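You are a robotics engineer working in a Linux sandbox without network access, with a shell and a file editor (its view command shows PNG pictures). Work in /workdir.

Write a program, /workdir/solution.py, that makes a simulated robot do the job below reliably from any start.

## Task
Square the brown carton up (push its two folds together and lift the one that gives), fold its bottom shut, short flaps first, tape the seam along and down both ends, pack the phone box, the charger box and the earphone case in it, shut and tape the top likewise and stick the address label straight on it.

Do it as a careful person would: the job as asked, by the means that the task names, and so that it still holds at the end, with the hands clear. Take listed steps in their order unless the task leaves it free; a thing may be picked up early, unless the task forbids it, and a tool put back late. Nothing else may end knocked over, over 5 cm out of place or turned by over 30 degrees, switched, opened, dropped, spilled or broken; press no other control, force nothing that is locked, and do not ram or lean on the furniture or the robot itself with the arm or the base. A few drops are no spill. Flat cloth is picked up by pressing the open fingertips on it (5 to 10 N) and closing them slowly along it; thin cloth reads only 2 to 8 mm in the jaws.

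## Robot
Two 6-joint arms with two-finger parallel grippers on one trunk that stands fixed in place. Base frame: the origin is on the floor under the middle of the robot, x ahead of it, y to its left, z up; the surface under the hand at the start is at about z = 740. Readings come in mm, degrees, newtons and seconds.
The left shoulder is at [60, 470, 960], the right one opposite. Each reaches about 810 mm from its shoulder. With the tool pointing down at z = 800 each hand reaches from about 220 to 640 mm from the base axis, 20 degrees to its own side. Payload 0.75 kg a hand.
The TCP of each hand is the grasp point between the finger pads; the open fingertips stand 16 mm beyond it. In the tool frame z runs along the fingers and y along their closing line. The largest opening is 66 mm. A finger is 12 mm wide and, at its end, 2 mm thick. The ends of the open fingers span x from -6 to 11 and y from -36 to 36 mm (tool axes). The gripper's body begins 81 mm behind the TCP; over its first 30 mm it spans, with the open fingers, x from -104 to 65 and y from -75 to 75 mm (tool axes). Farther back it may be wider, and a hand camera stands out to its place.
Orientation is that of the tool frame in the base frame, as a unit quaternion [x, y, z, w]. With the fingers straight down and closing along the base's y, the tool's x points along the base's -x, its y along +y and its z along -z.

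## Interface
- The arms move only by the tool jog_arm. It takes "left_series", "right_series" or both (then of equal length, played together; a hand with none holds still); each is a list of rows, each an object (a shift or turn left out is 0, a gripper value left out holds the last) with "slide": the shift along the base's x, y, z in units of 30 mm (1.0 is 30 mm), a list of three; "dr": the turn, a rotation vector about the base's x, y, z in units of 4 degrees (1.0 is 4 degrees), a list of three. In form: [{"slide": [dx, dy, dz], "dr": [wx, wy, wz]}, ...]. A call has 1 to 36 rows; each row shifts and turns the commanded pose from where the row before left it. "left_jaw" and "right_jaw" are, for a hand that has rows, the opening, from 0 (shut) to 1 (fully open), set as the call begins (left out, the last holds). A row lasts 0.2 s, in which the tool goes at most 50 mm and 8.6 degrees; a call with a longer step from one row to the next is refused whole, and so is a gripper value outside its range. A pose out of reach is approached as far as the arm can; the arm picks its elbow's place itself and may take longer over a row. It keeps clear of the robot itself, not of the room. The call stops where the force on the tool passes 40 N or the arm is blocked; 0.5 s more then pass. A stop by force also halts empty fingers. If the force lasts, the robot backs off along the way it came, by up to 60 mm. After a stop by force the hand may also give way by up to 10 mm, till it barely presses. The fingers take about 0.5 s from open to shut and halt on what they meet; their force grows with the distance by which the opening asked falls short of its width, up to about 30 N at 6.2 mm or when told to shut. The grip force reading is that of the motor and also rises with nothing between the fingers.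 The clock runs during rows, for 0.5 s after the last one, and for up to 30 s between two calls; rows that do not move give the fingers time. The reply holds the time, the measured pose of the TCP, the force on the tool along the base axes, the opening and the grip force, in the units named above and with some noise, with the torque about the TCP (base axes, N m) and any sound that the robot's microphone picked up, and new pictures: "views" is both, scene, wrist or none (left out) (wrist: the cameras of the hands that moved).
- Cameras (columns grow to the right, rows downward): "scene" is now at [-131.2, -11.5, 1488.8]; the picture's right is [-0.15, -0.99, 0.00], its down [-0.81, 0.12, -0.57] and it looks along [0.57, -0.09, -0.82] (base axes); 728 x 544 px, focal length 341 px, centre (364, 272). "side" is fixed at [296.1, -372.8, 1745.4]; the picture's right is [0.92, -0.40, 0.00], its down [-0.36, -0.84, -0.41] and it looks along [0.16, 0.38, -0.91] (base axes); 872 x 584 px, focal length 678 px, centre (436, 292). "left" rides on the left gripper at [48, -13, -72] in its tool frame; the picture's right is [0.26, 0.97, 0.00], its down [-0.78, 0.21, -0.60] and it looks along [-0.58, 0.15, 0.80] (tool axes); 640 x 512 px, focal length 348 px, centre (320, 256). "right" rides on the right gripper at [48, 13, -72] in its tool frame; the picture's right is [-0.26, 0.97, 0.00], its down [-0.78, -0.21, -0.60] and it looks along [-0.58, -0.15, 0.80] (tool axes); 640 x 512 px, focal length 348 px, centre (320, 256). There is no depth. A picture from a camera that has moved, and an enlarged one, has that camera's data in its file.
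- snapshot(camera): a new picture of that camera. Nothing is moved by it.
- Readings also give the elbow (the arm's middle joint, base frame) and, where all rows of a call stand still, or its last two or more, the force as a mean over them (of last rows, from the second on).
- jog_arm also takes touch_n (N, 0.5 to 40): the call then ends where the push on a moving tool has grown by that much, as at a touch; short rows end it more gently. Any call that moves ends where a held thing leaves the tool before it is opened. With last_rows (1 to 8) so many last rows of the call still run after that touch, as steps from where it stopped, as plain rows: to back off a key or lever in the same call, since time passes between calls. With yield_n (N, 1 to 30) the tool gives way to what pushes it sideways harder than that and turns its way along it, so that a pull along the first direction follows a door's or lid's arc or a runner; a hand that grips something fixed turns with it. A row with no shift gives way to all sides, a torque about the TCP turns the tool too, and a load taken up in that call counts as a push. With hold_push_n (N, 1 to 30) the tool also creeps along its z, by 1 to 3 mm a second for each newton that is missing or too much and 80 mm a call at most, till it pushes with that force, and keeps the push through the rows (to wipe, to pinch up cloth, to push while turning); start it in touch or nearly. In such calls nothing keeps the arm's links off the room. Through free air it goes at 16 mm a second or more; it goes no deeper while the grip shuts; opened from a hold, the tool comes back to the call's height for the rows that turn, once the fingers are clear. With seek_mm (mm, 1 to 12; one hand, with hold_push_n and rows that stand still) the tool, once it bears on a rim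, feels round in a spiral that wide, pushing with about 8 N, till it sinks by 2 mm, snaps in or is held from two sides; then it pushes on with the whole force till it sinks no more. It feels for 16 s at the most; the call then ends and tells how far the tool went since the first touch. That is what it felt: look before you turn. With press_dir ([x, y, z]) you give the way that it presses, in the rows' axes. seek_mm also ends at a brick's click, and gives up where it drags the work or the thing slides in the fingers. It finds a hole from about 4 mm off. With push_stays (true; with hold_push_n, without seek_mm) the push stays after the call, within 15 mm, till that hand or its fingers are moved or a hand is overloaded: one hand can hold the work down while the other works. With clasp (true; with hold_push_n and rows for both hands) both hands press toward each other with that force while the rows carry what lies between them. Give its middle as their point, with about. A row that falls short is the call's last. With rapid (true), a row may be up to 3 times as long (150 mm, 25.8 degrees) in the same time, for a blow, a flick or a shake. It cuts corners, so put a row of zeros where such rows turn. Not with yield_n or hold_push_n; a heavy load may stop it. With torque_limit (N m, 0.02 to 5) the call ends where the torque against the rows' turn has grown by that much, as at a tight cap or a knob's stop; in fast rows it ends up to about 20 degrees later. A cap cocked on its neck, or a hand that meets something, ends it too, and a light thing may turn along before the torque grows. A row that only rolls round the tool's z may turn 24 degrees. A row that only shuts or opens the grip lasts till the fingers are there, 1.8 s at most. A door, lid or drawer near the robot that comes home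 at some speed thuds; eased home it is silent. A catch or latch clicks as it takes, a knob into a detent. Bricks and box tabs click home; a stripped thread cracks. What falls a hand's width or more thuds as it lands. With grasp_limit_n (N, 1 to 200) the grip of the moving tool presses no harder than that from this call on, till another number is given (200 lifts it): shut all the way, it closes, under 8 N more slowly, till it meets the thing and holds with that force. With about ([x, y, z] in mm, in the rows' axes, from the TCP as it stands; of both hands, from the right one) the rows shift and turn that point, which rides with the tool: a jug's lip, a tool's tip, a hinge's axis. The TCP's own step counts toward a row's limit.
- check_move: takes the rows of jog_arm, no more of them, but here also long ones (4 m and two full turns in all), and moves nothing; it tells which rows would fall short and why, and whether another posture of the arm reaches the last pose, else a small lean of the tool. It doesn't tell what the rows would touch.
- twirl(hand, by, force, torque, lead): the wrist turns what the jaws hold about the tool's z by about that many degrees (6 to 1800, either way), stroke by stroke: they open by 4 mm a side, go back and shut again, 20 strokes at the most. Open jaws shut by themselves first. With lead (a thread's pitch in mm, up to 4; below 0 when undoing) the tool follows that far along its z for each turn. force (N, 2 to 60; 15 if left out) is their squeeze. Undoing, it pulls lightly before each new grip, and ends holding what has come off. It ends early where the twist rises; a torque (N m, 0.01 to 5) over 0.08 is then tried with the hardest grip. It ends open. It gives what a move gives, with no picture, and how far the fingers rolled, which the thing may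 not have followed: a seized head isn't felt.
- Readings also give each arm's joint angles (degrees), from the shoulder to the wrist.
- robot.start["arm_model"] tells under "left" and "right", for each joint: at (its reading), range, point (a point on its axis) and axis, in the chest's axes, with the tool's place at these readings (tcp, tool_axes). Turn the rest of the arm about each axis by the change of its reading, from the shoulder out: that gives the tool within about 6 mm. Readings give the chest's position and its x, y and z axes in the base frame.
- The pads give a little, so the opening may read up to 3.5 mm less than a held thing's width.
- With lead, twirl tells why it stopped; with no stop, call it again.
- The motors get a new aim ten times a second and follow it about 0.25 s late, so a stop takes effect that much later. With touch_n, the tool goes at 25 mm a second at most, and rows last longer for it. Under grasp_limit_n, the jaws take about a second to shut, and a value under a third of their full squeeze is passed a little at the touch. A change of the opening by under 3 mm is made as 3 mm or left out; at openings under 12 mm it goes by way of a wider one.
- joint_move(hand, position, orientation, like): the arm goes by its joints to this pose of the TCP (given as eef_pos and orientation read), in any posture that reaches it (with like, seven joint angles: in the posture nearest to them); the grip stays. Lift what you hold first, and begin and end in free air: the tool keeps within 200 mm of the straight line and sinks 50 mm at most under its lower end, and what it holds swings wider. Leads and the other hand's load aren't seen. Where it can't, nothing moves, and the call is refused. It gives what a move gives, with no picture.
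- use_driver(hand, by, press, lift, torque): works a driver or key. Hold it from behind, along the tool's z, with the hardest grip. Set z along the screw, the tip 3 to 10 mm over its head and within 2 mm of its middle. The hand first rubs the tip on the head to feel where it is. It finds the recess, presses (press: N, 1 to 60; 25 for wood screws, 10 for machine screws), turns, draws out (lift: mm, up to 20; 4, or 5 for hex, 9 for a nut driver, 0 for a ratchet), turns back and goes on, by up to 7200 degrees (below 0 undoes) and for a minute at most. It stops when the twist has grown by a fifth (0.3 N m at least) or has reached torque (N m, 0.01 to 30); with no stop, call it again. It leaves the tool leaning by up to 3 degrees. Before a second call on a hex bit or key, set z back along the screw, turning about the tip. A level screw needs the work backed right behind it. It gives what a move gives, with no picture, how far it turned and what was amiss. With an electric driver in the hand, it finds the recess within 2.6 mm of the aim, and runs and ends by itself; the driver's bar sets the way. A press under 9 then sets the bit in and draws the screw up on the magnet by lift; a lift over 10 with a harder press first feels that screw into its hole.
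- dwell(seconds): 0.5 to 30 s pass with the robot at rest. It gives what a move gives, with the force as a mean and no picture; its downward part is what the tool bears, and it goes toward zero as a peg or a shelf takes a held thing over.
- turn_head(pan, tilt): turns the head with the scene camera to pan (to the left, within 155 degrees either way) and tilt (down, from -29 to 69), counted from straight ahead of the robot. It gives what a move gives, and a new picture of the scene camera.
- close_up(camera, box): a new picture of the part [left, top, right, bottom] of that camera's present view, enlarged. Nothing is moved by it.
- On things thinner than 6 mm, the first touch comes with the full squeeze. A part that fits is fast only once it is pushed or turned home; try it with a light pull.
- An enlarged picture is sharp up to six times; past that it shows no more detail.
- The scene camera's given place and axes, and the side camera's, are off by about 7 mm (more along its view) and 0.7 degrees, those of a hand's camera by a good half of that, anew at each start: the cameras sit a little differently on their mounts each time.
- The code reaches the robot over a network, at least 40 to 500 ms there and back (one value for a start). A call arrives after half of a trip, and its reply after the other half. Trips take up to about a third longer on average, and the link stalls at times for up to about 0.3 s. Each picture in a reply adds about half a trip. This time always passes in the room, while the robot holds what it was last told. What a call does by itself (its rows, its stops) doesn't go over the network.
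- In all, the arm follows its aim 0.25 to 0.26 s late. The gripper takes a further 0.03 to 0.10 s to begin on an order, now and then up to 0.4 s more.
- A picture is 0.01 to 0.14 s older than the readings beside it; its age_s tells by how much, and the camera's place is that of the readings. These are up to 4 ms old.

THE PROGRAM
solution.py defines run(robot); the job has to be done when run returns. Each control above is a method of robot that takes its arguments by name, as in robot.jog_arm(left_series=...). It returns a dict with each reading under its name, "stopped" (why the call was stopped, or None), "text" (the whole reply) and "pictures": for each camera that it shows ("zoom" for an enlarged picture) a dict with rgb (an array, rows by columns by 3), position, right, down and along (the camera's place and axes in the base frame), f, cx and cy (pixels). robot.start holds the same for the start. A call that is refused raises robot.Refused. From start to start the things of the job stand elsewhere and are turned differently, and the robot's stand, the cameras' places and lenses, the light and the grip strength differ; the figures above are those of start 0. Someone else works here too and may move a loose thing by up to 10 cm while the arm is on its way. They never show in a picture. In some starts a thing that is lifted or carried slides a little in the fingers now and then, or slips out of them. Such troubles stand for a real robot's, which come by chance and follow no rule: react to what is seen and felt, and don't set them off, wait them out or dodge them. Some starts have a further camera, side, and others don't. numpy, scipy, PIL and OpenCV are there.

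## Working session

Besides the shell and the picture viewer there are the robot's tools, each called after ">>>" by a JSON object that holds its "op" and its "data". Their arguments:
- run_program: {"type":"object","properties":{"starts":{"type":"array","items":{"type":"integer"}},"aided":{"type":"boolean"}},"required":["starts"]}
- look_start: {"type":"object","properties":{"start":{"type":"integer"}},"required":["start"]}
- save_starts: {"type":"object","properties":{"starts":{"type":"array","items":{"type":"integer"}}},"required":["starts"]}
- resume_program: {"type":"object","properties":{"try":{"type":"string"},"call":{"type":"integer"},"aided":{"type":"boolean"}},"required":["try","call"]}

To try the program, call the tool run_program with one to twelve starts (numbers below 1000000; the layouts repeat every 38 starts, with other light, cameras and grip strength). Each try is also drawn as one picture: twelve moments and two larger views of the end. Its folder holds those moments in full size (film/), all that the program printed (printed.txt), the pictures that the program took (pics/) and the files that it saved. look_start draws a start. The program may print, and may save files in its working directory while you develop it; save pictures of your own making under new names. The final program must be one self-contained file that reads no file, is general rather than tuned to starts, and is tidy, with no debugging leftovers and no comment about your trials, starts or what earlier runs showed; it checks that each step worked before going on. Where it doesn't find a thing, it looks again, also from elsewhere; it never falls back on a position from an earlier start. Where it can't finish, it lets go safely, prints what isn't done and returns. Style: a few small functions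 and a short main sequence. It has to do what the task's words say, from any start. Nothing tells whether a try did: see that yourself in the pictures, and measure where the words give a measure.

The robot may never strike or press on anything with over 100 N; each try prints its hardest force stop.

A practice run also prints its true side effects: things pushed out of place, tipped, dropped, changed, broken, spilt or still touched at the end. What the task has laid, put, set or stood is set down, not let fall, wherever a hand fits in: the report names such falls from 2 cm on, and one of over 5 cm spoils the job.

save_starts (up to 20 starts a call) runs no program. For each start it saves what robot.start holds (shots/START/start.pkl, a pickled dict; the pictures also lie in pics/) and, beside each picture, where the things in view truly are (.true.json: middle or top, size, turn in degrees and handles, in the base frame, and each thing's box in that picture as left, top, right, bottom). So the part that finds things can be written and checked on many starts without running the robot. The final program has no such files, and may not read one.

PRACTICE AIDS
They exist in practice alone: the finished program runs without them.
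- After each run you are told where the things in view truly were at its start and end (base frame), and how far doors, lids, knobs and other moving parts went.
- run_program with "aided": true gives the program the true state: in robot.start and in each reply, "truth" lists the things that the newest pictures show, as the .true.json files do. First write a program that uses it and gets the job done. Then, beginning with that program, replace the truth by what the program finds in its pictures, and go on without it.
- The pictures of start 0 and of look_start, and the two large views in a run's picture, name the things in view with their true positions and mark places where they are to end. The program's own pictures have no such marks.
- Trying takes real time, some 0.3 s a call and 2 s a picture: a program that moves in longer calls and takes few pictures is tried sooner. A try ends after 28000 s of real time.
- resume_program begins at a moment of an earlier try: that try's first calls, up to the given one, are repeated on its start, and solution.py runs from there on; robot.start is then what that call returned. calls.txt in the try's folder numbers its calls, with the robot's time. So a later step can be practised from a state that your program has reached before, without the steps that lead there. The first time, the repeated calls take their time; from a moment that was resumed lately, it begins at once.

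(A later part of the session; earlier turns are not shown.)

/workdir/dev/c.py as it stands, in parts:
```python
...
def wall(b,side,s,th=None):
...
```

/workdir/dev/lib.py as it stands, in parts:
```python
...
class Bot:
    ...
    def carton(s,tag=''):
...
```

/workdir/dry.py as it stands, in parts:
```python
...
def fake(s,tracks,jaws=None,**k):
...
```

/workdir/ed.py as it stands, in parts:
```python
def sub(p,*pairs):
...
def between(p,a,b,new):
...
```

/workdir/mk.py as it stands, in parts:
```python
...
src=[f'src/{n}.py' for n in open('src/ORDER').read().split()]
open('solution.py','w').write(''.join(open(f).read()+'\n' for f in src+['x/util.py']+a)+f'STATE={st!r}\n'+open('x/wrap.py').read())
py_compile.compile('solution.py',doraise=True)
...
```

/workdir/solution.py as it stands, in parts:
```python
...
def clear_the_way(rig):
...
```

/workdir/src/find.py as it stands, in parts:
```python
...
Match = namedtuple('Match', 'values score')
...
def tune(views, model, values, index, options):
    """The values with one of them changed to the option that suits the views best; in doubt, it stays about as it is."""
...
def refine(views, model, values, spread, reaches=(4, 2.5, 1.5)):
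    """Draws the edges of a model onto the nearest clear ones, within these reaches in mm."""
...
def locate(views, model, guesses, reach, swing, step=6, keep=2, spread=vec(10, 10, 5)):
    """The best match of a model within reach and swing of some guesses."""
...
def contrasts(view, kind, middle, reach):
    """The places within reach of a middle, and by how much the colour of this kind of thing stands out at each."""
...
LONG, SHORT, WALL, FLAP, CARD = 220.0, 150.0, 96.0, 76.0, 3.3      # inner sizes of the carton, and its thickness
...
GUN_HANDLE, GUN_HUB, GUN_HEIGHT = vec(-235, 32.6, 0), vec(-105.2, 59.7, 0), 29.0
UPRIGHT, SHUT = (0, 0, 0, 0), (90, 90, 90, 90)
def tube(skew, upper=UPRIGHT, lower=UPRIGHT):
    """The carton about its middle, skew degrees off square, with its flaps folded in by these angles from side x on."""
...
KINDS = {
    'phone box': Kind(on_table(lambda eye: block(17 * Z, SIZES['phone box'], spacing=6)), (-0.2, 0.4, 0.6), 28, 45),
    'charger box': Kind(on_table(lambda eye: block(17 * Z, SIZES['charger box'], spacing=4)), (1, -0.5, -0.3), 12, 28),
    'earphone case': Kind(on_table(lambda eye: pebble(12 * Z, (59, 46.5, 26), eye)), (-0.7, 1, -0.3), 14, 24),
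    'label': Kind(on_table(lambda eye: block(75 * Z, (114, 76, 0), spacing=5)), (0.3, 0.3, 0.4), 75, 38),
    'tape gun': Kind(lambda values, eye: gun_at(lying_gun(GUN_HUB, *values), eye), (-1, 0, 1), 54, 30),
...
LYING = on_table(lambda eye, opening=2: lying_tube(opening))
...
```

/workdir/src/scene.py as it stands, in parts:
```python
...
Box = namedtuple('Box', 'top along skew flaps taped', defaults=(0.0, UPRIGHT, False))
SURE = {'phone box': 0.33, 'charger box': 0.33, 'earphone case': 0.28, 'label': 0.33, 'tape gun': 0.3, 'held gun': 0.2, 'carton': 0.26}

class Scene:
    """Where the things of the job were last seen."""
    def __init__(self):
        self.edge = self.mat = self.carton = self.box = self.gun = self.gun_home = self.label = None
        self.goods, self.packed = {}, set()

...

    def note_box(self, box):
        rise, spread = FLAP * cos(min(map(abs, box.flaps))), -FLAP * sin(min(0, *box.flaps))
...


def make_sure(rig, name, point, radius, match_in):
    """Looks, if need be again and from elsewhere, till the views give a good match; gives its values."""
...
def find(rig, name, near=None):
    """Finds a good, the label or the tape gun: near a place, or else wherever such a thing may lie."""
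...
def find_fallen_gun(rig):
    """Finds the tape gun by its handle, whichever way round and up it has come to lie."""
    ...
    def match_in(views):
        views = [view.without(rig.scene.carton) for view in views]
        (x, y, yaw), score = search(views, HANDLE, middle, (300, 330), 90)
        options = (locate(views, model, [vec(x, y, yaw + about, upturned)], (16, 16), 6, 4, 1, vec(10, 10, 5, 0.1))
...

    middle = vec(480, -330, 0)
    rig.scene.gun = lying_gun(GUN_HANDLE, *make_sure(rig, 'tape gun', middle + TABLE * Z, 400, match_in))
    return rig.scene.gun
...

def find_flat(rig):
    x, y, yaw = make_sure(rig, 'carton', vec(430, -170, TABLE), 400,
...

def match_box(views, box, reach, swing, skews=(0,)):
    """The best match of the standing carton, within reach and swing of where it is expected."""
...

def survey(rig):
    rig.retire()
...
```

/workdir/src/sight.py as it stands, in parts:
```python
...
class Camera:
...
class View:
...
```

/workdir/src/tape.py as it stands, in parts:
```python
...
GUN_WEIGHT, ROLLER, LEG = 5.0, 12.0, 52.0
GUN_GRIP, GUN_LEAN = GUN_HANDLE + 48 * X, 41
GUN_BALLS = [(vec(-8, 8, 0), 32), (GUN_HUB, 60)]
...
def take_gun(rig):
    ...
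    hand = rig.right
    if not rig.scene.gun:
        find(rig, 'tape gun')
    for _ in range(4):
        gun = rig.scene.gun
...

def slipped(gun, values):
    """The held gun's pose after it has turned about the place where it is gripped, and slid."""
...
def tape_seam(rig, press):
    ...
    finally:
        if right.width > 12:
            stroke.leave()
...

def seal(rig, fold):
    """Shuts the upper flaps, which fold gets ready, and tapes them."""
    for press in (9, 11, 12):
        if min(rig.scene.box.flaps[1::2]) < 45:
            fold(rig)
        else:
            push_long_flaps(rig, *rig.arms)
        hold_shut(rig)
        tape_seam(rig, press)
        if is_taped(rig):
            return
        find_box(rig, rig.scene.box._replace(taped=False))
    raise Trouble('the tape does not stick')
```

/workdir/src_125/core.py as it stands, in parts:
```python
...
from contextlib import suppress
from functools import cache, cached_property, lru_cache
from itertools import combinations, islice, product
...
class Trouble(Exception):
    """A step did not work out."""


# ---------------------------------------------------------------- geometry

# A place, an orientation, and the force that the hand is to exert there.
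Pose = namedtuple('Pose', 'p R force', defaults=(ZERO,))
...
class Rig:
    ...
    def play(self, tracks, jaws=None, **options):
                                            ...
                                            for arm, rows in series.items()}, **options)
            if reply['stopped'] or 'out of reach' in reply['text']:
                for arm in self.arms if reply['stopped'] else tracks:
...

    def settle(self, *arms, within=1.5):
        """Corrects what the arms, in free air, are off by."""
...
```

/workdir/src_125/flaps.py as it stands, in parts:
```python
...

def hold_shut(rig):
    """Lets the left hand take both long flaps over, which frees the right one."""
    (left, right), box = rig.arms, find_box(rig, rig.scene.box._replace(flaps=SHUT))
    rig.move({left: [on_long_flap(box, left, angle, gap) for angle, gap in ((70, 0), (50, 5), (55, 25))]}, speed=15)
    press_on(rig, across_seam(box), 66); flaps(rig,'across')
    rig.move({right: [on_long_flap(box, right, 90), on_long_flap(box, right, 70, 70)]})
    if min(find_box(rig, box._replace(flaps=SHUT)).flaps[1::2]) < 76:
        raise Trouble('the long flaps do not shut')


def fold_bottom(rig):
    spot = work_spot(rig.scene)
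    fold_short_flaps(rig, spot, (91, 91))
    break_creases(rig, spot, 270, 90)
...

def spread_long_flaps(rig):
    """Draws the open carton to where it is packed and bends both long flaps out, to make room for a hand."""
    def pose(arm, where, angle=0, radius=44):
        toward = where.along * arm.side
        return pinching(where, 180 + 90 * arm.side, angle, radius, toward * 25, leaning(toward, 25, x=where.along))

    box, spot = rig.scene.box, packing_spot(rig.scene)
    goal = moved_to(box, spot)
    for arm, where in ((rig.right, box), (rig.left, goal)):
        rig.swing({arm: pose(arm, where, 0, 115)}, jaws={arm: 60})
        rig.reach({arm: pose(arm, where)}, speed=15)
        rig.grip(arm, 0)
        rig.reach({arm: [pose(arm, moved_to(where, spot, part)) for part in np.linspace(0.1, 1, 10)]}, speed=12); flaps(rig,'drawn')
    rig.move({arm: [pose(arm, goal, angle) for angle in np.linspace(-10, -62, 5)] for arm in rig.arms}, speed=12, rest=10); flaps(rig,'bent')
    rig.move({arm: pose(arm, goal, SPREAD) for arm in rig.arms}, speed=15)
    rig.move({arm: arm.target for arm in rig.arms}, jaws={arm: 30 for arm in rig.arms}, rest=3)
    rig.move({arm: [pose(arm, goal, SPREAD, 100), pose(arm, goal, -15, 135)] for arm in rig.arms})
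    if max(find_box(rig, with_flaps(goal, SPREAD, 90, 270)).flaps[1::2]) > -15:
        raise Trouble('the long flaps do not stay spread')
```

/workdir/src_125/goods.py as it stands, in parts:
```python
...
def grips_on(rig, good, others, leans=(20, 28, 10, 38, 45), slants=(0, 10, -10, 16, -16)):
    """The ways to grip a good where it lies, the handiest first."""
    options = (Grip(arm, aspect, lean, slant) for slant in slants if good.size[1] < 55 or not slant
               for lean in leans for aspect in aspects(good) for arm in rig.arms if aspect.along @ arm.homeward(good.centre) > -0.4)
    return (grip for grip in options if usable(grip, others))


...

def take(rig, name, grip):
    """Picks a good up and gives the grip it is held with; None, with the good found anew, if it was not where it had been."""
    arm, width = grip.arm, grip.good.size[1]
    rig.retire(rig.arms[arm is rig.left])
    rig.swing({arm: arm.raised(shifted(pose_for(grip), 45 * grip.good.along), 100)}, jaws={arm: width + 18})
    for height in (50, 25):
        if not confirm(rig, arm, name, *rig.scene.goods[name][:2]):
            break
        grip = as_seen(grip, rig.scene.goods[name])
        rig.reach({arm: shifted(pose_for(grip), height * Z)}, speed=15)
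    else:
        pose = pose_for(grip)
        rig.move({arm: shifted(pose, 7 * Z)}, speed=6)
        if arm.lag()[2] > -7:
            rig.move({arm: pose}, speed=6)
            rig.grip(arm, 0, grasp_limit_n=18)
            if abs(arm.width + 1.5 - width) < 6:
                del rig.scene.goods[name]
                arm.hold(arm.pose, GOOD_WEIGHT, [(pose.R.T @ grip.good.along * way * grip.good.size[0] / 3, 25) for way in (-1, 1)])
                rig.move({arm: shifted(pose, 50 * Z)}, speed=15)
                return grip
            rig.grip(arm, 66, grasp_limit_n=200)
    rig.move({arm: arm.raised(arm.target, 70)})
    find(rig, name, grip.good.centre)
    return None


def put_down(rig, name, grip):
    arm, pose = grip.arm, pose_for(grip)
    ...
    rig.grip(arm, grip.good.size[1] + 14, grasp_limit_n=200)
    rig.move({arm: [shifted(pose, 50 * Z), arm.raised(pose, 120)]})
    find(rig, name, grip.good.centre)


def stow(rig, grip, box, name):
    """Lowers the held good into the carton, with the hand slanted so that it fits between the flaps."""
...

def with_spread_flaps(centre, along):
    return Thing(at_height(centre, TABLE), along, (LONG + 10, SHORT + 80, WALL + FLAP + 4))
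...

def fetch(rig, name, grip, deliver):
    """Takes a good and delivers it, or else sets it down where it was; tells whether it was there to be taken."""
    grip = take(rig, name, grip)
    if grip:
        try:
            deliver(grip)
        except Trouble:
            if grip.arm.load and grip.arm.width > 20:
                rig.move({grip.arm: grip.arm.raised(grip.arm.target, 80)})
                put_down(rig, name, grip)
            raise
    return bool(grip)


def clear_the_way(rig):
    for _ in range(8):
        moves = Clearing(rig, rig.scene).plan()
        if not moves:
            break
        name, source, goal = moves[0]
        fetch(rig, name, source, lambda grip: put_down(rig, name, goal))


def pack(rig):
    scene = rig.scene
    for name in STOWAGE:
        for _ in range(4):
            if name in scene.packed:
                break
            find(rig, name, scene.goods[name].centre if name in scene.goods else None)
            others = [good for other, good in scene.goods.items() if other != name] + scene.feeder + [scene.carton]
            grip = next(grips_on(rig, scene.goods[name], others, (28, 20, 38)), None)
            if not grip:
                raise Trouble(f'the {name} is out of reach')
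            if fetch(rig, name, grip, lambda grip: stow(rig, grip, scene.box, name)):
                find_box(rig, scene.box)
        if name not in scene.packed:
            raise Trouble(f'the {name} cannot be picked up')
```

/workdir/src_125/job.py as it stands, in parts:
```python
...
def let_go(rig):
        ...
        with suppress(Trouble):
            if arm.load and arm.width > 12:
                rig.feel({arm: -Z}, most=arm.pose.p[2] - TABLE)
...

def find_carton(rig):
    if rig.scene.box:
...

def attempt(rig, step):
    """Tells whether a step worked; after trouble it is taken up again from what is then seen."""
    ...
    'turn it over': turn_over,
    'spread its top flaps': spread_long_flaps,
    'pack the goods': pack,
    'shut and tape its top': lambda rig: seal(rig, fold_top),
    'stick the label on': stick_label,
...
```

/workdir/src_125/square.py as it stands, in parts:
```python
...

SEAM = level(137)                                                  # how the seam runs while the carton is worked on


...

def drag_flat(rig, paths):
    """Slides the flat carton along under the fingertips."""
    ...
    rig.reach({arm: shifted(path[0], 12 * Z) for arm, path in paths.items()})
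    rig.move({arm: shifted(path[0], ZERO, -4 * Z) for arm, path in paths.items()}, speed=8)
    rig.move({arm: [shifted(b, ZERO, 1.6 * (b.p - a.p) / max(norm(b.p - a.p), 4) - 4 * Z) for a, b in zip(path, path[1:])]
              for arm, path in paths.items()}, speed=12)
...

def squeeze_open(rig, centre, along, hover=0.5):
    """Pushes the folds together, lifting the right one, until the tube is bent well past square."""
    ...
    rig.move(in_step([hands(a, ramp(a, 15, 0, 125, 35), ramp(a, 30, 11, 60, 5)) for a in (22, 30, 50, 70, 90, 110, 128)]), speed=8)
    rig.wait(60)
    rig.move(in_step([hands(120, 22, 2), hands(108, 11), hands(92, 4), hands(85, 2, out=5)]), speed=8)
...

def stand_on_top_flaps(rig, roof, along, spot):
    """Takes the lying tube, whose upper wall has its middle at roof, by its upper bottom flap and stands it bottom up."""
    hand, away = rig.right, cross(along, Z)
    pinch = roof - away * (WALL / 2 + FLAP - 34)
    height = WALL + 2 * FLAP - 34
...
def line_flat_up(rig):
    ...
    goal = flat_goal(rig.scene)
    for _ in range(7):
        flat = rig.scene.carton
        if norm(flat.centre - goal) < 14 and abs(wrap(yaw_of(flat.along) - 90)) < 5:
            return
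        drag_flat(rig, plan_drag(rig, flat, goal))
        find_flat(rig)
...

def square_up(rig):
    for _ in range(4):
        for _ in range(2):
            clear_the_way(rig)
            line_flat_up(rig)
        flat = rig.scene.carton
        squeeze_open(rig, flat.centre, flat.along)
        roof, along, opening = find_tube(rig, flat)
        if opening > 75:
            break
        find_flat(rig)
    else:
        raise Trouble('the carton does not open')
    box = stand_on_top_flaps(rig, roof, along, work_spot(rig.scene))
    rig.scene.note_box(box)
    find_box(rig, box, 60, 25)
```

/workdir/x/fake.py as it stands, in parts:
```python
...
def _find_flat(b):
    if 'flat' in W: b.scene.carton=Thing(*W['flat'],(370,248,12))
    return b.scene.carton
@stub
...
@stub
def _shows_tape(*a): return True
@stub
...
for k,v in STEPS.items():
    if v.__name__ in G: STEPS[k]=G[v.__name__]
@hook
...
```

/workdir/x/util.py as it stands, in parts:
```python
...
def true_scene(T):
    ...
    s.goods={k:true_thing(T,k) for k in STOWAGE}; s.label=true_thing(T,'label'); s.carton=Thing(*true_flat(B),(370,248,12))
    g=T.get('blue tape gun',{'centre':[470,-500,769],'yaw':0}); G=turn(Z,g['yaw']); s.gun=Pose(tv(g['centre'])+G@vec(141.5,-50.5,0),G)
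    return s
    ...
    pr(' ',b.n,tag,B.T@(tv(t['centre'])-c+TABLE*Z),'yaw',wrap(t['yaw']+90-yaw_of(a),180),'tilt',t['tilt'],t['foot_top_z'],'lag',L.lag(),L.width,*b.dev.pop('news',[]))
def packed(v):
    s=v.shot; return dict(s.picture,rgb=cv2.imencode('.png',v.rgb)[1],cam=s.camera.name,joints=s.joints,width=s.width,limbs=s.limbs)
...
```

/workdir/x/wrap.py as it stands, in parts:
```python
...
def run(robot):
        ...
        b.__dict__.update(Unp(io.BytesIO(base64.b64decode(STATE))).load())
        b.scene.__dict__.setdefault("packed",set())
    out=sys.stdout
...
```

```bash
cd /workdir; python3 - <<'E'
from ed import *
sub('src/scene.py',"middle, (300, 330), 90)","middle, (230, 300), 90)","middle = vec(480, -330, 0)","middle = vec(440, -340, 0)","middle + TABLE * Z, 400,","middle + TABLE * Z, 380,")
# core: drops
sub('src/core.py','''    """A step did not work out."""
''','''    """A step did not work out."""


class Dropped(Trouble):
    """What a hand held has slipped out of it."""
''')
between('src/core.py',"            if reply['stopped'] or 'out of reach'","    def settle(",'''            emptied = [arm for arm in self.arms if arm.load and arm.width < 10]
            if reply['stopped'] or emptied or 'out of reach' in reply['text']:
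                for arm in self.arms if reply['stopped'] else tracks:
                    self.restart(arm)
                if emptied or 'left the tool' in (reply['stopped'] or ''):
                    for arm in self.arms:
                        arm.release()
                    raise Dropped('something slipped out of a hand')
                raise Trouble(reply['stopped'] or 'an arm was in its own way or the other one\\'s')

''')
# scene: lying carton in one form
sub('src/scene.py',"SURE = {",'''# A lying carton: the middle of its upper wall, the way to its left fold, and how far it is open.
Tube = namedtuple('Tube', 'roof along opening')
SURE = {''',"self.edge = self.mat = self.carton = self.box","self.edge = self.mat = self.carton = self.tube = self.box",
'''    def note_box(self, box):''','''    def note_tube(self, x, y, yaw, opening):
        along, overhang, height = level(yaw), SHORT * cos(opening), SHORT * sin(opening) + 2 * CARD
        self.box, self.tube = None, Tube(vec(x, y, TABLE + height - CARD / 2), along, opening)
        self.carton = Thing(vec(x, y, TABLE) + along * overhang / 2, along, (LONG + abs(overhang), WALL + 2 * FLAP, height))

    def note_box(self, box):''')
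between('src/scene.py',"def find_flat(","def match_box(",'''def match_flat(views):
    values, score = locate(views, LYING, [vec(420, -240, 90)], (190, 210), 110, 10, 5)
    return Match(np.r_[values, 2], score)


def match_tube(views, flat, reach, swing):
    """The best match of the lying carton, however far it is open, within reach and swing of where it lay flat."""
    spread = vec(10, 10, 5, 8)
    guesses = [vec(*(flat.centre + flat.along * SHORT * (0.5 - cos(opening)))[:2], yaw_of(flat.along), opening) for opening in (2, 30, 55, 88)]
    values = locate(views, LYING, guesses, reach, swing, 8, 1, spread).values
    return refine(views, LYING, tune(views, LYING, values, 3, np.arange(2, 110, 3)), spread)


def find_flat(rig):
    rig.scene.note_tube(*make_sure(rig, 'carton', vec(430, -170, TABLE), 400, match_flat))


def find_tube(rig, flat):
    rig.scene.note_tube(*make_sure(rig, 'carton', flat.centre + 60 * Z, 290, lambda views: match_tube(views, flat, (45, 70), 16)))


''')
sub('src/scene.py','''def survey(rig):''','''def find_loose_carton(rig):
    """Finds the carton, whose flaps are still straight, whether it lies flat, lies open or stands."""
    def match_in(views):
        return max(match_flat(views), match_tube(views, Thing(middle, Y, None), (130, 150), 45), match_box(views, box, 130, 90, (-7, 0, 7)),
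                   key=lambda match: match.score)

    middle = vec(410, -170, TABLE)
    box = Box(middle + vec(0, 50, FLAP + WALL), level(125))
    x, y, yaw, *more = make_sure(rig, 'carton', middle + 60 * Z, 400, match_in)
    if len(more) == 1:
        rig.scene.note_tube(x, y, yaw, *more)
    else:
        rig.scene.note_box(Box(vec(x, y, box.top[2]), level(yaw), more[0], tuple(more[1:])))


def survey(rig):''')
# square
sub('src/square.py',"def drag_flat(rig, paths):","def drag_flat(rig, paths, press):","shifted(path[0], ZERO, -4 * Z)","shifted(path[0], ZERO, -press * Z)","4) - 4 * Z)","4) - press * Z)",
"    for _ in range(7):\n        flat","    for press in (5, 7, 9, 11, 11, 11, 11):\n        flat","plan_drag(rig, flat, goal))","plan_drag(rig, flat, goal), press)")
between('src/square.py',"def squeeze_open(","    rig.wait(60)",'''def squeeze_open(rig, tube):
    """Pushes the folds together, lifting the right one, until the tube is bent well past square."""
    def hands(*state, **offsets):
        return {arm: shifted(pose, errors[arm], pose.force) for arm, pose in at_folds(rig, corner, along, *state, **offsets).items()}

    (left, right), along, start = rig.arms, tube.along, tube.opening * (tube.opening > FLAT)
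    corner, errors = at_height(tube.roof, TABLE) + along * (SHORT * cos(start) - LONG / 2), dict.fromkeys(rig.arms, ZERO)
    rig.swing(hands(start, out=13, up=90), jaws={left: 0, right: 30})
    rig.reach(hands(start, out=13, up=40))
    rig.move(hands(start, out=13, up=9), speed=15)
    if start:
        rig.feel({left: -Z})
        errors = {left: left.pose.p - hands()[left].p, right: 13 * along}
        rig.move({right: hands(start, 0, 3)[right]}, speed=5)
    else:
        rig.feel({left: -Z, right: -Z})
        hover = Pose(right.pose.p + 0.5 * Z, right.target.R)
        rig.move({right: [hover, shifted(hover, along * ((left.pose.p - hover.p) @ along - LONG - SHORT + 8))]}, speed=6)
        rig.move({right: Pose(right.pose.p, hover.R, 10 * along)}, speed=4)
        errors = {arm: arm.pose.p - pose.p for arm, pose in hands().items()}
        for angle, force in ((3, 13), (7, 14), (7, 26), (15, 15)):
            rig.move({right: hands(angle, 0, force)[right]}, speed=5)
    rig.move(in_step([hands(angle, ramp(angle, max(15, start), 0, 125, 35), ramp(angle, 30, 11, 60, 5))
                      for angle in (22, 30, 50, 70, 90, 110, 128) if angle > start]), speed=8)
''')
sub('src/square.py','''def stand_on_top_flaps(rig, roof, along, spot):
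    """Takes the lying tube, whose upper wall has its middle at roof, by its upper bottom flap and stands it bottom up."""
    hand, away = rig.right, cross(along, Z)
    pinch = roof - away''','''def stand_on_top_flaps(rig, tube, spot):
    """Takes the lying tube by its upper bottom flap and stands it bottom up."""
    hand, along, away = rig.right, tube.along, cross(tube.along, Z)
    pinch = tube.roof - away''',"SEAM = level(137)                                                  # how the seam runs while the carton is worked on",
"SEAM = level(137)       # how the seam runs while the carton is worked on\nFLAT = 10               # up to this opening the carton counts as flat")
between('src/square.py',"def square_up(",None,'''def square_up(rig):
    scene = rig.scene
    for _ in range(5):
        if scene.box:
            return
        if scene.tube.opening > 75:
            scene.note_box(stand_on_top_flaps(rig, scene.tube, work_spot(scene)))
            find_box(rig, scene.box, 60, 25)
            continue
        for _ in range(2 if scene.tube.opening < FLAT else 0):
            clear_the_way(rig)
            line_flat_up(rig)
        flat = scene.carton._replace(centre=at_height(scene.tube.roof, TABLE) + scene.tube.along * SHORT * (cos(scene.tube.opening) - 0.5))
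        squeeze_open(rig, scene.tube)
        find_tube(rig, flat)
    if not scene.box:
        raise Trouble('the carton does not open')
''')
E
grep -n "find_flat\|find_tube" src/* x/util.py x/fake.py
```

```text
src/job.py:22:        find_flat(rig)
src/scene.py:106:def find_flat(rig):
src/scene.py:110:def find_tube(rig, flat):
src/scene.py:157:    find_flat(rig)
src/square.py:145:        find_flat(rig)
src/square.py:163:        find_tube(rig, flat)
x/util.py:93:    def _find_flat(old,b):
x/util.py:96:    def _find_tube(old,b,flat):
x/fake.py:17:def _find_flat(b):
x/fake.py:21:def _find_tube(b,flat): return flat.centre+flat.along*75+155*Z,flat.along,92
```

```bash
cd /workdir; python3 - <<'E'
from ed import *
sub('src/scene.py','''the middle of its upper wall, the way to its left fold, and how far it is open.
Tube = namedtuple('Tube', 'roof along opening')''','''the middle of its lower right edge, the way to its left fold, and how far it is open.
Tube = namedtuple('Tube', 'corner along opening')''',
"Tube(vec(x, y, TABLE + height - CARD / 2), along, opening)","Tube(vec(x, y, TABLE) + along * (overhang - LONG / 2), along, opening)",
'''def match_tube(views, flat, reach, swing):
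    """The best match of the lying carton, however far it is open, within reach and swing of where it lay flat."""''',
'''def roof_of(tube):
    """The middle of the lying carton's upper wall."""
    return tube.corner + tube.along * (LONG / 2 - SHORT * cos(tube.opening)) + Z * (SHORT * sin(tube.opening) + 1.5 * CARD)


def match_tube(views, tube, reach, swing):
    """The best match of the lying carton, however far it is open, within reach and swing of where it is expected."""''',
"vec(*(flat.centre + flat.along * SHORT * (0.5 - cos(opening)))[:2], yaw_of(flat.along), opening)","vec(*roof_of(tube._replace(opening=opening))[:2], yaw_of(tube.along), opening)",
'''def find_tube(rig, flat):
    rig.scene.note_tube(*make_sure(rig, 'carton', flat.centre + 60 * Z, 290, lambda views: match_tube(views, flat, (45, 70), 16)))''',
'''def find_tube(rig):
    tube = rig.scene.tube
    rig.scene.note_tube(*make_sure(rig, 'carton', tube.corner + 35 * tube.along + 60 * Z, 290, lambda views: match_tube(views, tube, (45, 70), 16)))''',
"match_tube(views, Thing(middle, Y, None), (130, 150), 45)","match_tube(views, Tube(middle - 35 * Y, Y, 2), (130, 150), 45)")
sub('src/square.py','''    (left, right), along, start = rig.arms, tube.along, tube.opening * (tube.opening > FLAT)
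    corner, errors = at_height(tube.roof, TABLE) + along * (SHORT * cos(start) - LONG / 2), dict.fromkeys(rig.arms, ZERO)
''','''    (left, right), (corner, along, opening) = rig.arms, tube
    start, errors = opening if opening > FLAT else 0, dict.fromkeys(rig.arms, ZERO)
''',"pinch = tube.roof - away","pinch = roof_of(tube) - away")
between('src/square.py',"def square_up(",None,'''def square_up(rig):
    scene = rig.scene
    for _ in range(4):
        if scene.box or scene.tube.opening > 75:
            break
        for _ in range(2 if scene.tube.opening < FLAT else 0):
            clear_the_way(rig)
            line_flat_up(rig)
        squeeze_open(rig, scene.tube)
        find_tube(rig)
    else:
        raise Trouble('the carton does not open')
    if not scene.box:
        box = stand_on_top_flaps(rig, scene.tube, work_spot(scene))
        scene.carton = with_spread_flaps(box.top, box.along)
        find_box(rig, box, 60, 25)
''')
# goods
between('src/goods.py',"def take(","def put_down(",'''def take(rig, name, grip):
    """Grips a good and gives the grip it is held with; None, with the good found anew, if that did not work out."""
    arm, width = grip.arm, grip.good.size[1]
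    rig.retire(rig.arms[arm is rig.left])
    rig.swing({arm: arm.raised(shifted(pose_for(grip), 45 * grip.good.along), 100)}, jaws={arm: width + 16})
    for height in (50, 25):
        if not confirm(rig, arm, name, *rig.scene.goods[name][:2]):
            break
        grip = as_seen(grip, rig.scene.goods[name])
        rig.reach({arm: shifted(pose_for(grip), height * Z)}, speed=15)
    else:
        pose = pose_for(grip)
        rig.move({arm: shifted(pose, 7 * Z)}, speed=6)
        if arm.lag()[2] > -7:
            rig.move({arm: pose}, speed=6)
            rig.grip(arm, 0, grasp_limit_n=18)
            if abs(arm.width + 1.5 - width) < 6:
                del rig.scene.goods[name]
                arm.hold(arm.pose, GOOD_WEIGHT, [(pose.R.T @ grip.good.along * way * grip.good.size[0] / 3, 25) for way in (-1, 1)])
                return grip
            rig.grip(arm, 66, grasp_limit_n=200)
        rig.scene.misses.append(pose)
    rig.move({arm: arm.raised(arm.target, 70)})
    find(rig, name, grip.good.centre)
    return None


''')
sub('src/goods.py','''    return (grip for grip in options if usable(grip, others))
''','''    return (grip for grip in options if usable(grip, others) and not any(row_count(pose_for(grip), miss, 8, 6) == 1 for miss in rig.scene.misses))
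''','"""The ways to grip a good where it lies, the handiest first."""','"""The ways to grip a good where it lies, the handiest first, except those that have missed."""')
sub('src/scene.py',"self.goods, self.packed = {}, set()","self.goods, self.packed, self.misses = {}, set(), []")
between('src/goods.py',"def stow(","def with_spread_flaps(",'''def over_carton(arm, box):
    return arm.raised(Pose(at_height(box.top - 15 * box.along, OVER_FLAPS - 60), leaning(box.along, 28, x=box.along)), 75)


def stow(rig, name, grip):
    """Lowers the held good into the carton, with the hand slanted so that it fits between the flaps."""
    def pose(part, height):
        slant = -0.43 * aside * part
        p = at_height(box.top, height + source.p[2] - TABLE + width / 2 * abs(sin(slant)))
        return Pose(p + t * ramp(part, 0.3, -15, 1, along) + cross(t, Z) * aside * part, turn(t, slant) @ leaning(t, 28, x=t))

    arm, source, width = grip.arm, pose_for(grip), grip.good.size[1]
    rig.move({arm: arm.raised(source, OVER_FLAPS - source.p[2])})
    box = find_box(rig, rig.scene.box)
    t, (along, aside, floor) = box.along, STOWAGE[name]
    inside = [pose(0.3, box.top[2] + 20), pose(0.5, box.top[2] - 16), pose(1, max(floor + 10, FLOOR + 46)), pose(1, floor - 2)]
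    above = arm.raised(inside[0], OVER_FLAPS - inside[0].p[2])
    rig.swing({arm: above})
    rig.reach({arm: inside[0]}, speed=15); psee(rig,'0',name,box,arm)
    rig.move({arm: inside[1:]}, speed=8); psee(rig,'in',name,box,arm)
    arm.release()
    rig.scene.packed.add(name)
    rig.grip(arm, width + 8, grasp_limit_n=200)
    rig.move({arm: inside[-2::-1] + [above]}, speed=12); psee(rig,'out',name,box,arm)
    inlook(rig,name,box)


''')
between('src/goods.py',"def fetch(","def clear_the_way(",'''def fetch(rig, name, grip, deliver):
    """Picks a good up and delivers it. After trouble it is set down where it was; if it slips out, it is looked for."""
    arm, grip = grip.arm, take(rig, name, grip)
    if not grip:
        return
    try:
        rig.move({arm: shifted(arm.target, 50 * Z)}, speed=15)
        deliver(grip)
    except Dropped:
        place = arm.pose.p
        rig.move({arm: arm.raised(arm.target, max(0, OVER_FLAPS - place[2]))}, jaws={arm: 50}, grasp_limit_n=200)
        find(rig, name, place)
    except Trouble:
        if arm.load:
            rig.move({arm: arm.raised(arm.target, 80)})
            put_down(rig, name, grip)
        raise


''')
between('src/goods.py',"def pack(",None,'''def pack(rig):
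    scene = rig.scene
    for name in STOWAGE:
        for _ in range(5):
            if name in scene.packed:
                break
            spread_long_flaps(rig)
            find(rig, name, scene.goods[name].centre if name in scene.goods else None)
            others = [good for other, good in scene.goods.items() if other != name] + scene.feeder + [scene.carton]
            grip = next(grips_on(rig, scene.goods[name], others, (28, 20, 38)), None)
            if not grip:
                raise Trouble(f'the {name} is out of reach')
            fetch(rig, name, grip, lambda grip: stow(rig, name, grip))
            find_box(rig, scene.box)
        if name not in scene.packed:
            raise Trouble(f'the {name} cannot be picked up')
''')
between('src/flaps.py',"def spread_long_flaps(",None,'''def spread_long_flaps(rig):
    """Draws the open carton to where it is packed and bends both long flaps out, to make room for a hand."""
    def pose(arm, where, angle=None, radius=44):
        toward, angle = where.along * arm.side, where.flaps[2 + arm.side] if angle is None else angle
        return pinching(where, 180 + 90 * arm.side, angle, radius, toward * 25, leaning(toward, 25, x=where.along))

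    spot = packing_spot(rig.scene)
    for _ in range(3):
        box, goal = rig.scene.box, moved_to(rig.scene.box, spot)
        if max(box.flaps[1::2]) < -15 and norm(box.top - goal.top) < 20 and box.along @ SEAM > cos(8):
            return
        for arm, where in ((rig.right, box), (rig.left, goal)):
            rig.swing({arm: pose(arm, where, radius=115)}, jaws={arm: 60})
            rig.reach({arm: pose(arm, where)}, speed=15)
            rig.grip(arm, 0)
            rig.reach({arm: [pose(arm, moved_to(where, spot, part)) for part in np.linspace(0.1, 1, 10)]}, speed=12); flaps(rig,'drawn')
        rig.move({arm: [pose(arm, goal, angle) for angle in np.linspace(box.flaps[2 + arm.side], -62, 6)] for arm in rig.arms}, speed=12, rest=10); flaps(rig,'bent')
        rig.move({arm: pose(arm, goal, SPREAD) for arm in rig.arms}, speed=15)
        rig.move({arm: arm.target for arm in rig.arms}, jaws={arm: 30 for arm in rig.arms}, rest=3)
        rig.move({arm: [pose(arm, goal, SPREAD, 100), pose(arm, goal, -15, 135)] for arm in rig.arms})
        find_box(rig, with_flaps(goal, SPREAD, 90, 270))
    raise Trouble('the long flaps do not stay spread')
''')
sub('src/job.py',"    'spread its top flaps': spread_long_flaps,\n","")
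E
```

```text
(no output)
```

```bash
cd /workdir; python3 - <<'E'
from ed import *
between('src/goods.py',"def over_carton(","def stow(",'''def lies_in_carton(rig, name):
    """Looks down into the open carton for the colour of a good."""
    hand, box = rig.left, rig.scene.box
    rig.swing({hand: hand.camera.aiming(at_height(box.top + 45 * box.along, 1050), at_height(box.top, FLOOR))}, jaws={hand: 66})
    view = look(rig, hand.camera); inlook(rig,view,box)
    places, contrast = contrasts(view, KINDS[name], box.top, (110, 110))
    inside = np.all(np.abs((places - box.top[:2]) @ np.c_[box.along, cross(Z, box.along)][:2]) < (85, 52), axis=-1)
    return contrast[inside].max() > 0.1


''')
sub('src/goods.py',"    inlook(rig,name,box)\n","","    rig.scene.packed.add(name)\n","",
'''    """Picks a good up and delivers it. After trouble it is set down where it was; if it slips out, it is looked for."""''',
'''    """Picks a good up and delivers it; after trouble it is set down where it was. Gives the place where to look for it."""''',
'''    arm, grip = grip.arm, take(rig, name, grip)
    if not grip:
        return
    try:
        rig.move({arm: shifted(arm.target, 50 * Z)}, speed=15)
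        deliver(grip)
    except Dropped:
        place = arm.pose.p
        rig.move({arm: arm.raised(arm.target, max(0, OVER_FLAPS - place[2]))}, jaws={arm: 50}, grasp_limit_n=200)
        find(rig, name, place)
''','''    arm = grip.arm
    try:
        if grip := take(rig, name, grip):
            rig.move({arm: shifted(arm.target, 50 * Z)}, speed=15)
            deliver(grip)
    except Dropped:
        rig.move({arm: arm.raised(arm.target, max(0, OVER_FLAPS - arm.target.p[2]))}, jaws={arm: 50}, grasp_limit_n=200)
''','''            put_down(rig, name, grip)
        raise
''','''            put_down(rig, name, grip)
        raise
    return arm.pose.p
''','''    rig.move({arm: arm.raised(arm.target, 70)})
    find(rig, name, grip.good.centre)
    return None''','''    rig.move({arm: arm.raised(arm.target, 70)})
    return None''','"""Grips a good and gives the grip it is held with; None, with the good found anew, if that did not work out."""','"""Grips a good and gives the grip it is held with; None if that did not work out."""',
"                del rig.scene.goods[name]\n","                del rig.scene.goods[name]\n",
'''    rig.move({arm: [shifted(pose, 50 * Z), arm.raised(pose, 120)]})
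    find(rig, name, grip.good.centre)
''','''    rig.scene.goods[name] = grip.good
    rig.move({arm: [shifted(pose, 50 * Z), arm.raised(pose, 120)]})
''',"def put_down(rig, name, grip):","def put_down(rig, name, grip):",
"        fetch(rig, name, source, lambda grip: put_down(rig, name, goal))\n","        find(rig, name, fetch(rig, name, source, lambda grip: put_down(rig, name, goal)))\n")
between('src/goods.py',"def pack(",None,'''def pack_good(rig, name):
    scene = rig.scene
    place = scene.goods[name].centre if name in scene.goods else None
    for _ in range(6):
        if name not in scene.goods and lies_in_carton(rig, name):
            return
        spread_long_flaps(rig)
        find(rig, name, place)
        others = [good for other, good in scene.goods.items() if other != name] + scene.feeder + [scene.carton]
        grip = next(grips_on(rig, scene.goods[name], others, (28, 20, 38)), None)
        if not grip:
            raise Trouble(f'the {name} is out of reach')
        place = fetch(rig, name, grip, lambda grip: stow(rig, name, grip))
        find_box(rig, scene.box)
    raise Trouble(f'the {name} cannot be picked up')
''')
sub('src/scene.py',"self.goods, self.packed, self.misses = {}, set(), []","self.goods, self.misses = {}, []")
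sub('src/job.py',"    'pack the goods': pack,\n","    **{f'pack the {name}': partial(pack_good, name=name) for name in STOWAGE},\n")
sub('src/core.py',"cached_property, lru_cache","cached_property, lru_cache, partial")
between('src/job.py',"def find_carton(","def attempt(",'''def look_again(rig):
    """Finds the carton after trouble, and brings the tape gun back if it was dropped."""
    scene = rig.scene
    if scene.box:
        find_box(rig, scene.box._replace(taped=False))
    elif scene.carton:
        find_loose_carton(rig)
        for name in STOWAGE:
            find(rig, name, scene.goods[name].centre if name in scene.goods else None)
    if scene.gun_home is not scene.gun:
        bring_gun_home(rig)


''')
sub('src/job.py',"find_carton(rig)","look_again(rig)","range(3)","range(4)","if arm.load and arm.width > 12:","if arm.load:")
# tape
sub('src/tape.py','''    if not rig.scene.gun:
        find(rig, 'tape gun')
''','',"if right.width > 12:","if right.load:")
sub('src/tape.py','''def slipped(gun, values):''','''def hoisting(gun, flip, lean, drag):
    """The fingertips' path from round the tail of the lying gun till it stands on its roller, pivoting in the jaws."""
    def fingertips(angle):
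        R = leaning(-along, lean * max(0, 1 - angle / 88), y=cross(Z, along) * flip)
        edge = tail + along * (length - drag * min(1, angle / 32))
        return Pose(edge + turn(cross(Z, along), angle) @ (24 * Z - length * along) + R @ FINGERTIPS.p, R)

    along, tail, length = level(yaw_of(gun.R[:, 0])), at_height(gun.p + gun.R @ GUN_TAIL, TABLE), ROLLER - GUN_TAIL[0]
    return [fingertips(angle) for angle in range(0, 97, 8)]


def plan_hoist(rig, gun, flip):
    hand, others = rig.right, [rig.scene.carton, *rig.scene.feeder, *rig.scene.goods.values()]
    paths = (hoisting(gun, flip, lean, drag) for drag in range(0, 241, 40) for lean in (25, 10, 38, -5, -20))
    return next((path for path in paths if all(hand.reaches(pose) and hand.clearance(pose, others, 50) > 5 for pose in path)), None)


def hoist_home(rig, gun):
    """Lets the gun hang from its tail, and lays it back where it belongs, the right side up."""
    hand, over = rig.right, round(gun.R[2, 2])
    plans = ((plan_hoist(rig, gun, flip), plan_hoist(rig, rig.scene.gun_home, flip * over)) for flip in (1, -1))
    up, down = next(filter(all, plans), (None, None))
    if not up:
        raise Trouble('the tape gun has fallen out of reach')
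    rig.swing({hand: shifted(up[0], -90 * up[0].R[:, 2])}, jaws={hand: 50})
    rig.reach({hand: shifted(up[0], -40 * up[0].R[:, 2])})
    rig.move({hand: up[0]}, speed=10)
    rig.grip(hand, 0); rig.show('tail',hand)
    rig.scene.gun = None
    hand.hold(hand.pose, GUN_WEIGHT, [(190 * Z, 60)])
    rig.move({hand: up + [shifted(up[-1], 25 * Z)]}, speed=12); hsee(rig,'up')
    rig.swing({hand: shifted(down[-1], 25 * Z)}); hsee(rig,'over')
    rig.move({hand: down[::-1]}, speed=12, rest=2); hsee(rig,'down')
    hand.release()
    let_go_of_gun(rig, down[0])


def bring_gun_home(rig):
    for _ in range(4):
        gun, home = find_fallen_gun(rig), rig.scene.gun_home
        if norm(gun.p - home.p) < 35 and norm(turn_between(gun.R, home.R)) < 12:
            return find(rig, 'tape gun', gun.p + gun.R @ GUN_HUB)
        hoist_home(rig, gun)
    raise Trouble('the tape gun cannot be laid back')


def slipped(gun, values):''',"GUN_GRIP, GUN_LEAN = GUN_HANDLE + 48 * X, 41","GUN_GRIP, GUN_TAIL, GUN_LEAN = GUN_HANDLE + 48 * X, GUN_HANDLE - 24 * X, 41")
between('src/tape.py',"def seal(",None,'''def seal(rig, fold):
    """Shuts the upper flaps, which fold gets ready, and tapes them."""
    def shut_by():
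        return min(rig.scene.box.flaps[1::2])

    presses = [12, 11, 9]
    while shut_by() < 76 or not is_taped(rig):
        if not presses:
            raise Trouble('the tape does not stick')
        if rig.scene.box.taped:
            find_box(rig, rig.scene.box._replace(taped=False))
        if shut_by() < 45:
            fold(rig)
        elif shut_by() < 76:
            push_long_flaps(rig, *rig.arms)
        hold_shut(rig)
        tape_seam(rig, presses.pop())
''')
between('src/flaps.py',"def hold_shut(","def fold_bottom(",'''def hold_shut(rig):
    """Lets the left hand take both long flaps over, which frees the right one."""
    (left, right), box = rig.arms, find_box(rig, rig.scene.box._replace(flaps=SHUT))
    if left.busy:
        rig.move({left: [on_long_flap(box, left, angle, gap) for angle, gap in ((70, 0), (50, 5), (55, 25))]}, speed=15)
    press_on(rig, across_seam(box), 66); flaps(rig,'across')
    if right.busy:
        rig.move({right: [on_long_flap(box, right, 90), on_long_flap(box, right, 70, 70)]})
    if min(find_box(rig, box._replace(flaps=SHUT)).flaps[1::2]) < 76:
        raise Trouble('the long flaps do not shut')


''')
# dev
sub('x/util.py','''        f=old(b); pr(b.n,'flat\'''','''        old(b); f=b.scene.carton; pr(b.n,'flat\'''',"    def _find_tube(old,b,flat):\n        try: r=old(b,flat)\n        finally: keep(b,'tube',b.last[0],args=(flat,))","    def _find_tube(old,b):\n        t=b.scene.tube\n        try: old(b); r=b.scene.tube\n        finally: keep(b,'tube',b.last[0],args=(t,))",
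"def packed(v):",'''def hsee(b,tag):
    if 'DRY' in globals() or not b.T: return
    g=b.T['blue tape gun']; h=b.right; pr(' ',b.n,tag,tv(g['centre']),g['yaw'],g['tilt'],tv(g['handles'][0]),'hand',h.pose.p,h.lag(),b.F(h),h.width)
def inlook(b,v,box):
    if 'DRY' in globals(): return
    o=[]
    for k in STOWAGE:
        places,contrast=contrasts(v,KINDS[k],box.top,(110,110)); o.append(100*contrast[np.all(np.abs((places-box.top[:2])@np.c_[box.along,cross(Z,box.along)][:2])<(85,52),axis=-1)].max())
    pr(' ',b.n,'inside',o); keep(b,'in',[v],args=(box,))
def packed(v):''',"    def _shows_tape(",'''    def _find_fallen_gun(old,b):
        try: g=old(b)
        finally: keep(b,'fallen',b.last[0],args=(b.scene.carton,))
        t=b.T.get('blue tape gun'); pr(b.n,'fallen',g.p+g.R@GUN_HANDLE,yaw_of(g.R[:,0]),g.R[2,2],*([tv(t['handles'][0]),t['yaw'],t['tilt']] if t else [])); return g
    @hook
    def _find_loose_carton(old,b):
        try: old(b)
        finally: keep(b,'loose',b.last[0])
        pr(b.n,'loose',b.scene.box or b.scene.tube)
    @hook
    def _shows_tape(''',"s.gun=Pose(","s.note_tube(*(s.carton.centre-75*s.carton.along)[:2],yaw_of(s.carton.along),2); s.gun=s.gun_home=Pose(","T); s.carton=Thing","T); s.carton=Thing") if 0 else None
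E
python3 - <<'E'
from ed import *
sub('x/util.py','''        f=old(b); pr(b.n,'flat\'''','''        old(b); f=b.scene.carton; pr(b.n,'flat\'''',"    def _find_tube(old,b,flat):\n        try: r=old(b,flat)\n        finally: keep(b,'tube',b.last[0],args=(flat,))","    def _find_tube(old,b):\n        t=b.scene.tube\n        try: old(b); r=b.scene.tube\n        finally: keep(b,'tube',b.last[0],args=(t,))",
"def packed(v):",'''def hsee(b,tag):
    if 'DRY' in globals() or not b.T: return
    g=b.T['blue tape gun']; h=b.right; pr(' ',b.n,tag,tv(g['centre']),g['yaw'],g['tilt'],tv(g['handles'][0]),'hand',h.pose.p,h.lag(),b.F(h),h.width)
def inlook(b,v,box):
    if 'DRY' in globals(): return
    o=[]
    for k in STOWAGE:
        places,contrast=contrasts(v,KINDS[k],box.top,(110,110)); o.append(100*contrast[np.all(np.abs((places-box.top[:2])@np.c_[box.along,cross(Z,box.along)][:2])<(85,52),axis=-1)].max())
    pr(' ',b.n,'inside',o); keep(b,'in',[v],args=(box,))
def packed(v):''',"    def _shows_tape(",'''    def _find_fallen_gun(old,b):
        try: g=old(b)
        finally: keep(b,'fallen',b.last[0],args=(b.scene.carton,))
        t=b.T.get('blue tape gun'); pr(b.n,'fallen',g.p+g.R@GUN_HANDLE,yaw_of(g.R[:,0]),g.R[2,2],*([tv(t['handles'][0]),t['yaw'],t['tilt']] if t else [])); return g
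    @hook
    def _find_loose_carton(old,b):
        try: old(b)
        finally: keep(b,'loose',b.last[0])
        pr(b.n,'loose',b.scene.box or b.scene.tube)
    @hook
    def _shows_tape(''',"s.gun=Pose(","s.note_tube(*(s.carton.centre-75*s.carton.along)[:2],yaw_of(s.carton.along),2); s.gun=s.gun_home=Pose(")
sub('x/fake.py',"b.scene.carton=Thing(*W['flat'],(370,248,12))\n    return b.scene.carton","b.scene.note_tube(*(W['flat'][0]-75*W['flat'][1])[:2],yaw_of(W['flat'][1]),2)",
"def _find_tube(b,flat): return flat.centre+flat.along*75+155*Z,flat.along,92","def _find_tube(b): t=b.scene.tube._replace(opening=92); b.scene.note_tube(*roof_of(t)[:2],yaw_of(t.along),92)\n@stub\ndef _lies_in_carton(b,k): b.swing({b.left:b.left.camera.aiming(at_height(b.scene.box.top+45*b.scene.box.along,1050),at_height(b.scene.box.top,FLOOR))}); return True",
"    if v.__name__ in G:","    if getattr(v,'__name__','') in G:")
sub('x/wrap.py','''        b.scene.__dict__.setdefault("packed",set())''','''        for k,v in Scene().__dict__.items(): b.scene.__dict__.setdefault(k,v)
        b.scene.gun_home=b.scene.gun_home or b.scene.gun''')
E
./mk.py x/m1.py
```

```text
Trouble: the left hand cannot reach [341. -57. 949.]
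dry 25 Trouble('the left hand cannot reach [341. -57. 949.]') solve:207 < route:336 < swing:351 < _lies_in_carton:22 < pack_good:1470 < attempt:2151 < dev_trouble:2308 < attempt:2154 < job:2313 203 (r spread_long_flaps 101/36/163)
```

```bash
cd /workdir; cat src/ORDER; wc -l src/*.py; cat dryall.sh; cat mk.py
```

```text
core sight find scene square goods flaps tape flip label job
   426 src/core.py
   244 src/find.py
   210 src/flaps.py
    27 src/flip.py
   220 src/goods.py
    63 src/job.py
    97 src/label.py
   163 src/scene.py
   258 src/sight.py
   164 src/square.py
   295 src/tape.py
  2167 total
#!/bin/bash
cd /workdir; (python3 dry.py $(seq 0 2 37) > tmp/d0.txt &  python3 dry.py $(seq 1 2 37) > tmp/d1.txt; wait); cat tmp/d0.txt tmp/d1.txt | sort -k2 -n | grep -E "${1:-untidy|Trouble|Error}" | cut -c1-260; echo done
#!/usr/bin/env python3
# mk.py [run:call] experiment.py : all of src/ + x/util.py + experiment + harness
import sys,pickle,base64,glob,py_compile,os
os.chdir('/workdir'); a=sys.argv[1:]; st=''
if ':' in a[0]:
    r,c=a.pop(0).split(':'); r,_,s=r.partition('_'); d=glob.glob(f'runs/{int(r):03d}_start{s or "*"}')[0]
    log=pickle.load(open(d+'/state.pkl','rb')); c=int(c) if c else max(log)
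    st=base64.b64encode(log[c]).decode(); print(d,c)
src=[f'src/{n}.py' for n in open('src/ORDER').read().split()]
open('solution.py','w').write(''.join(open(f).read()+'\n' for f in src+['x/util.py']+a)+f'STATE={st!r}\n'+open('x/wrap.py').read())
py_compile.compile('solution.py',doraise=True)
os.system('python3 dry.py')
```

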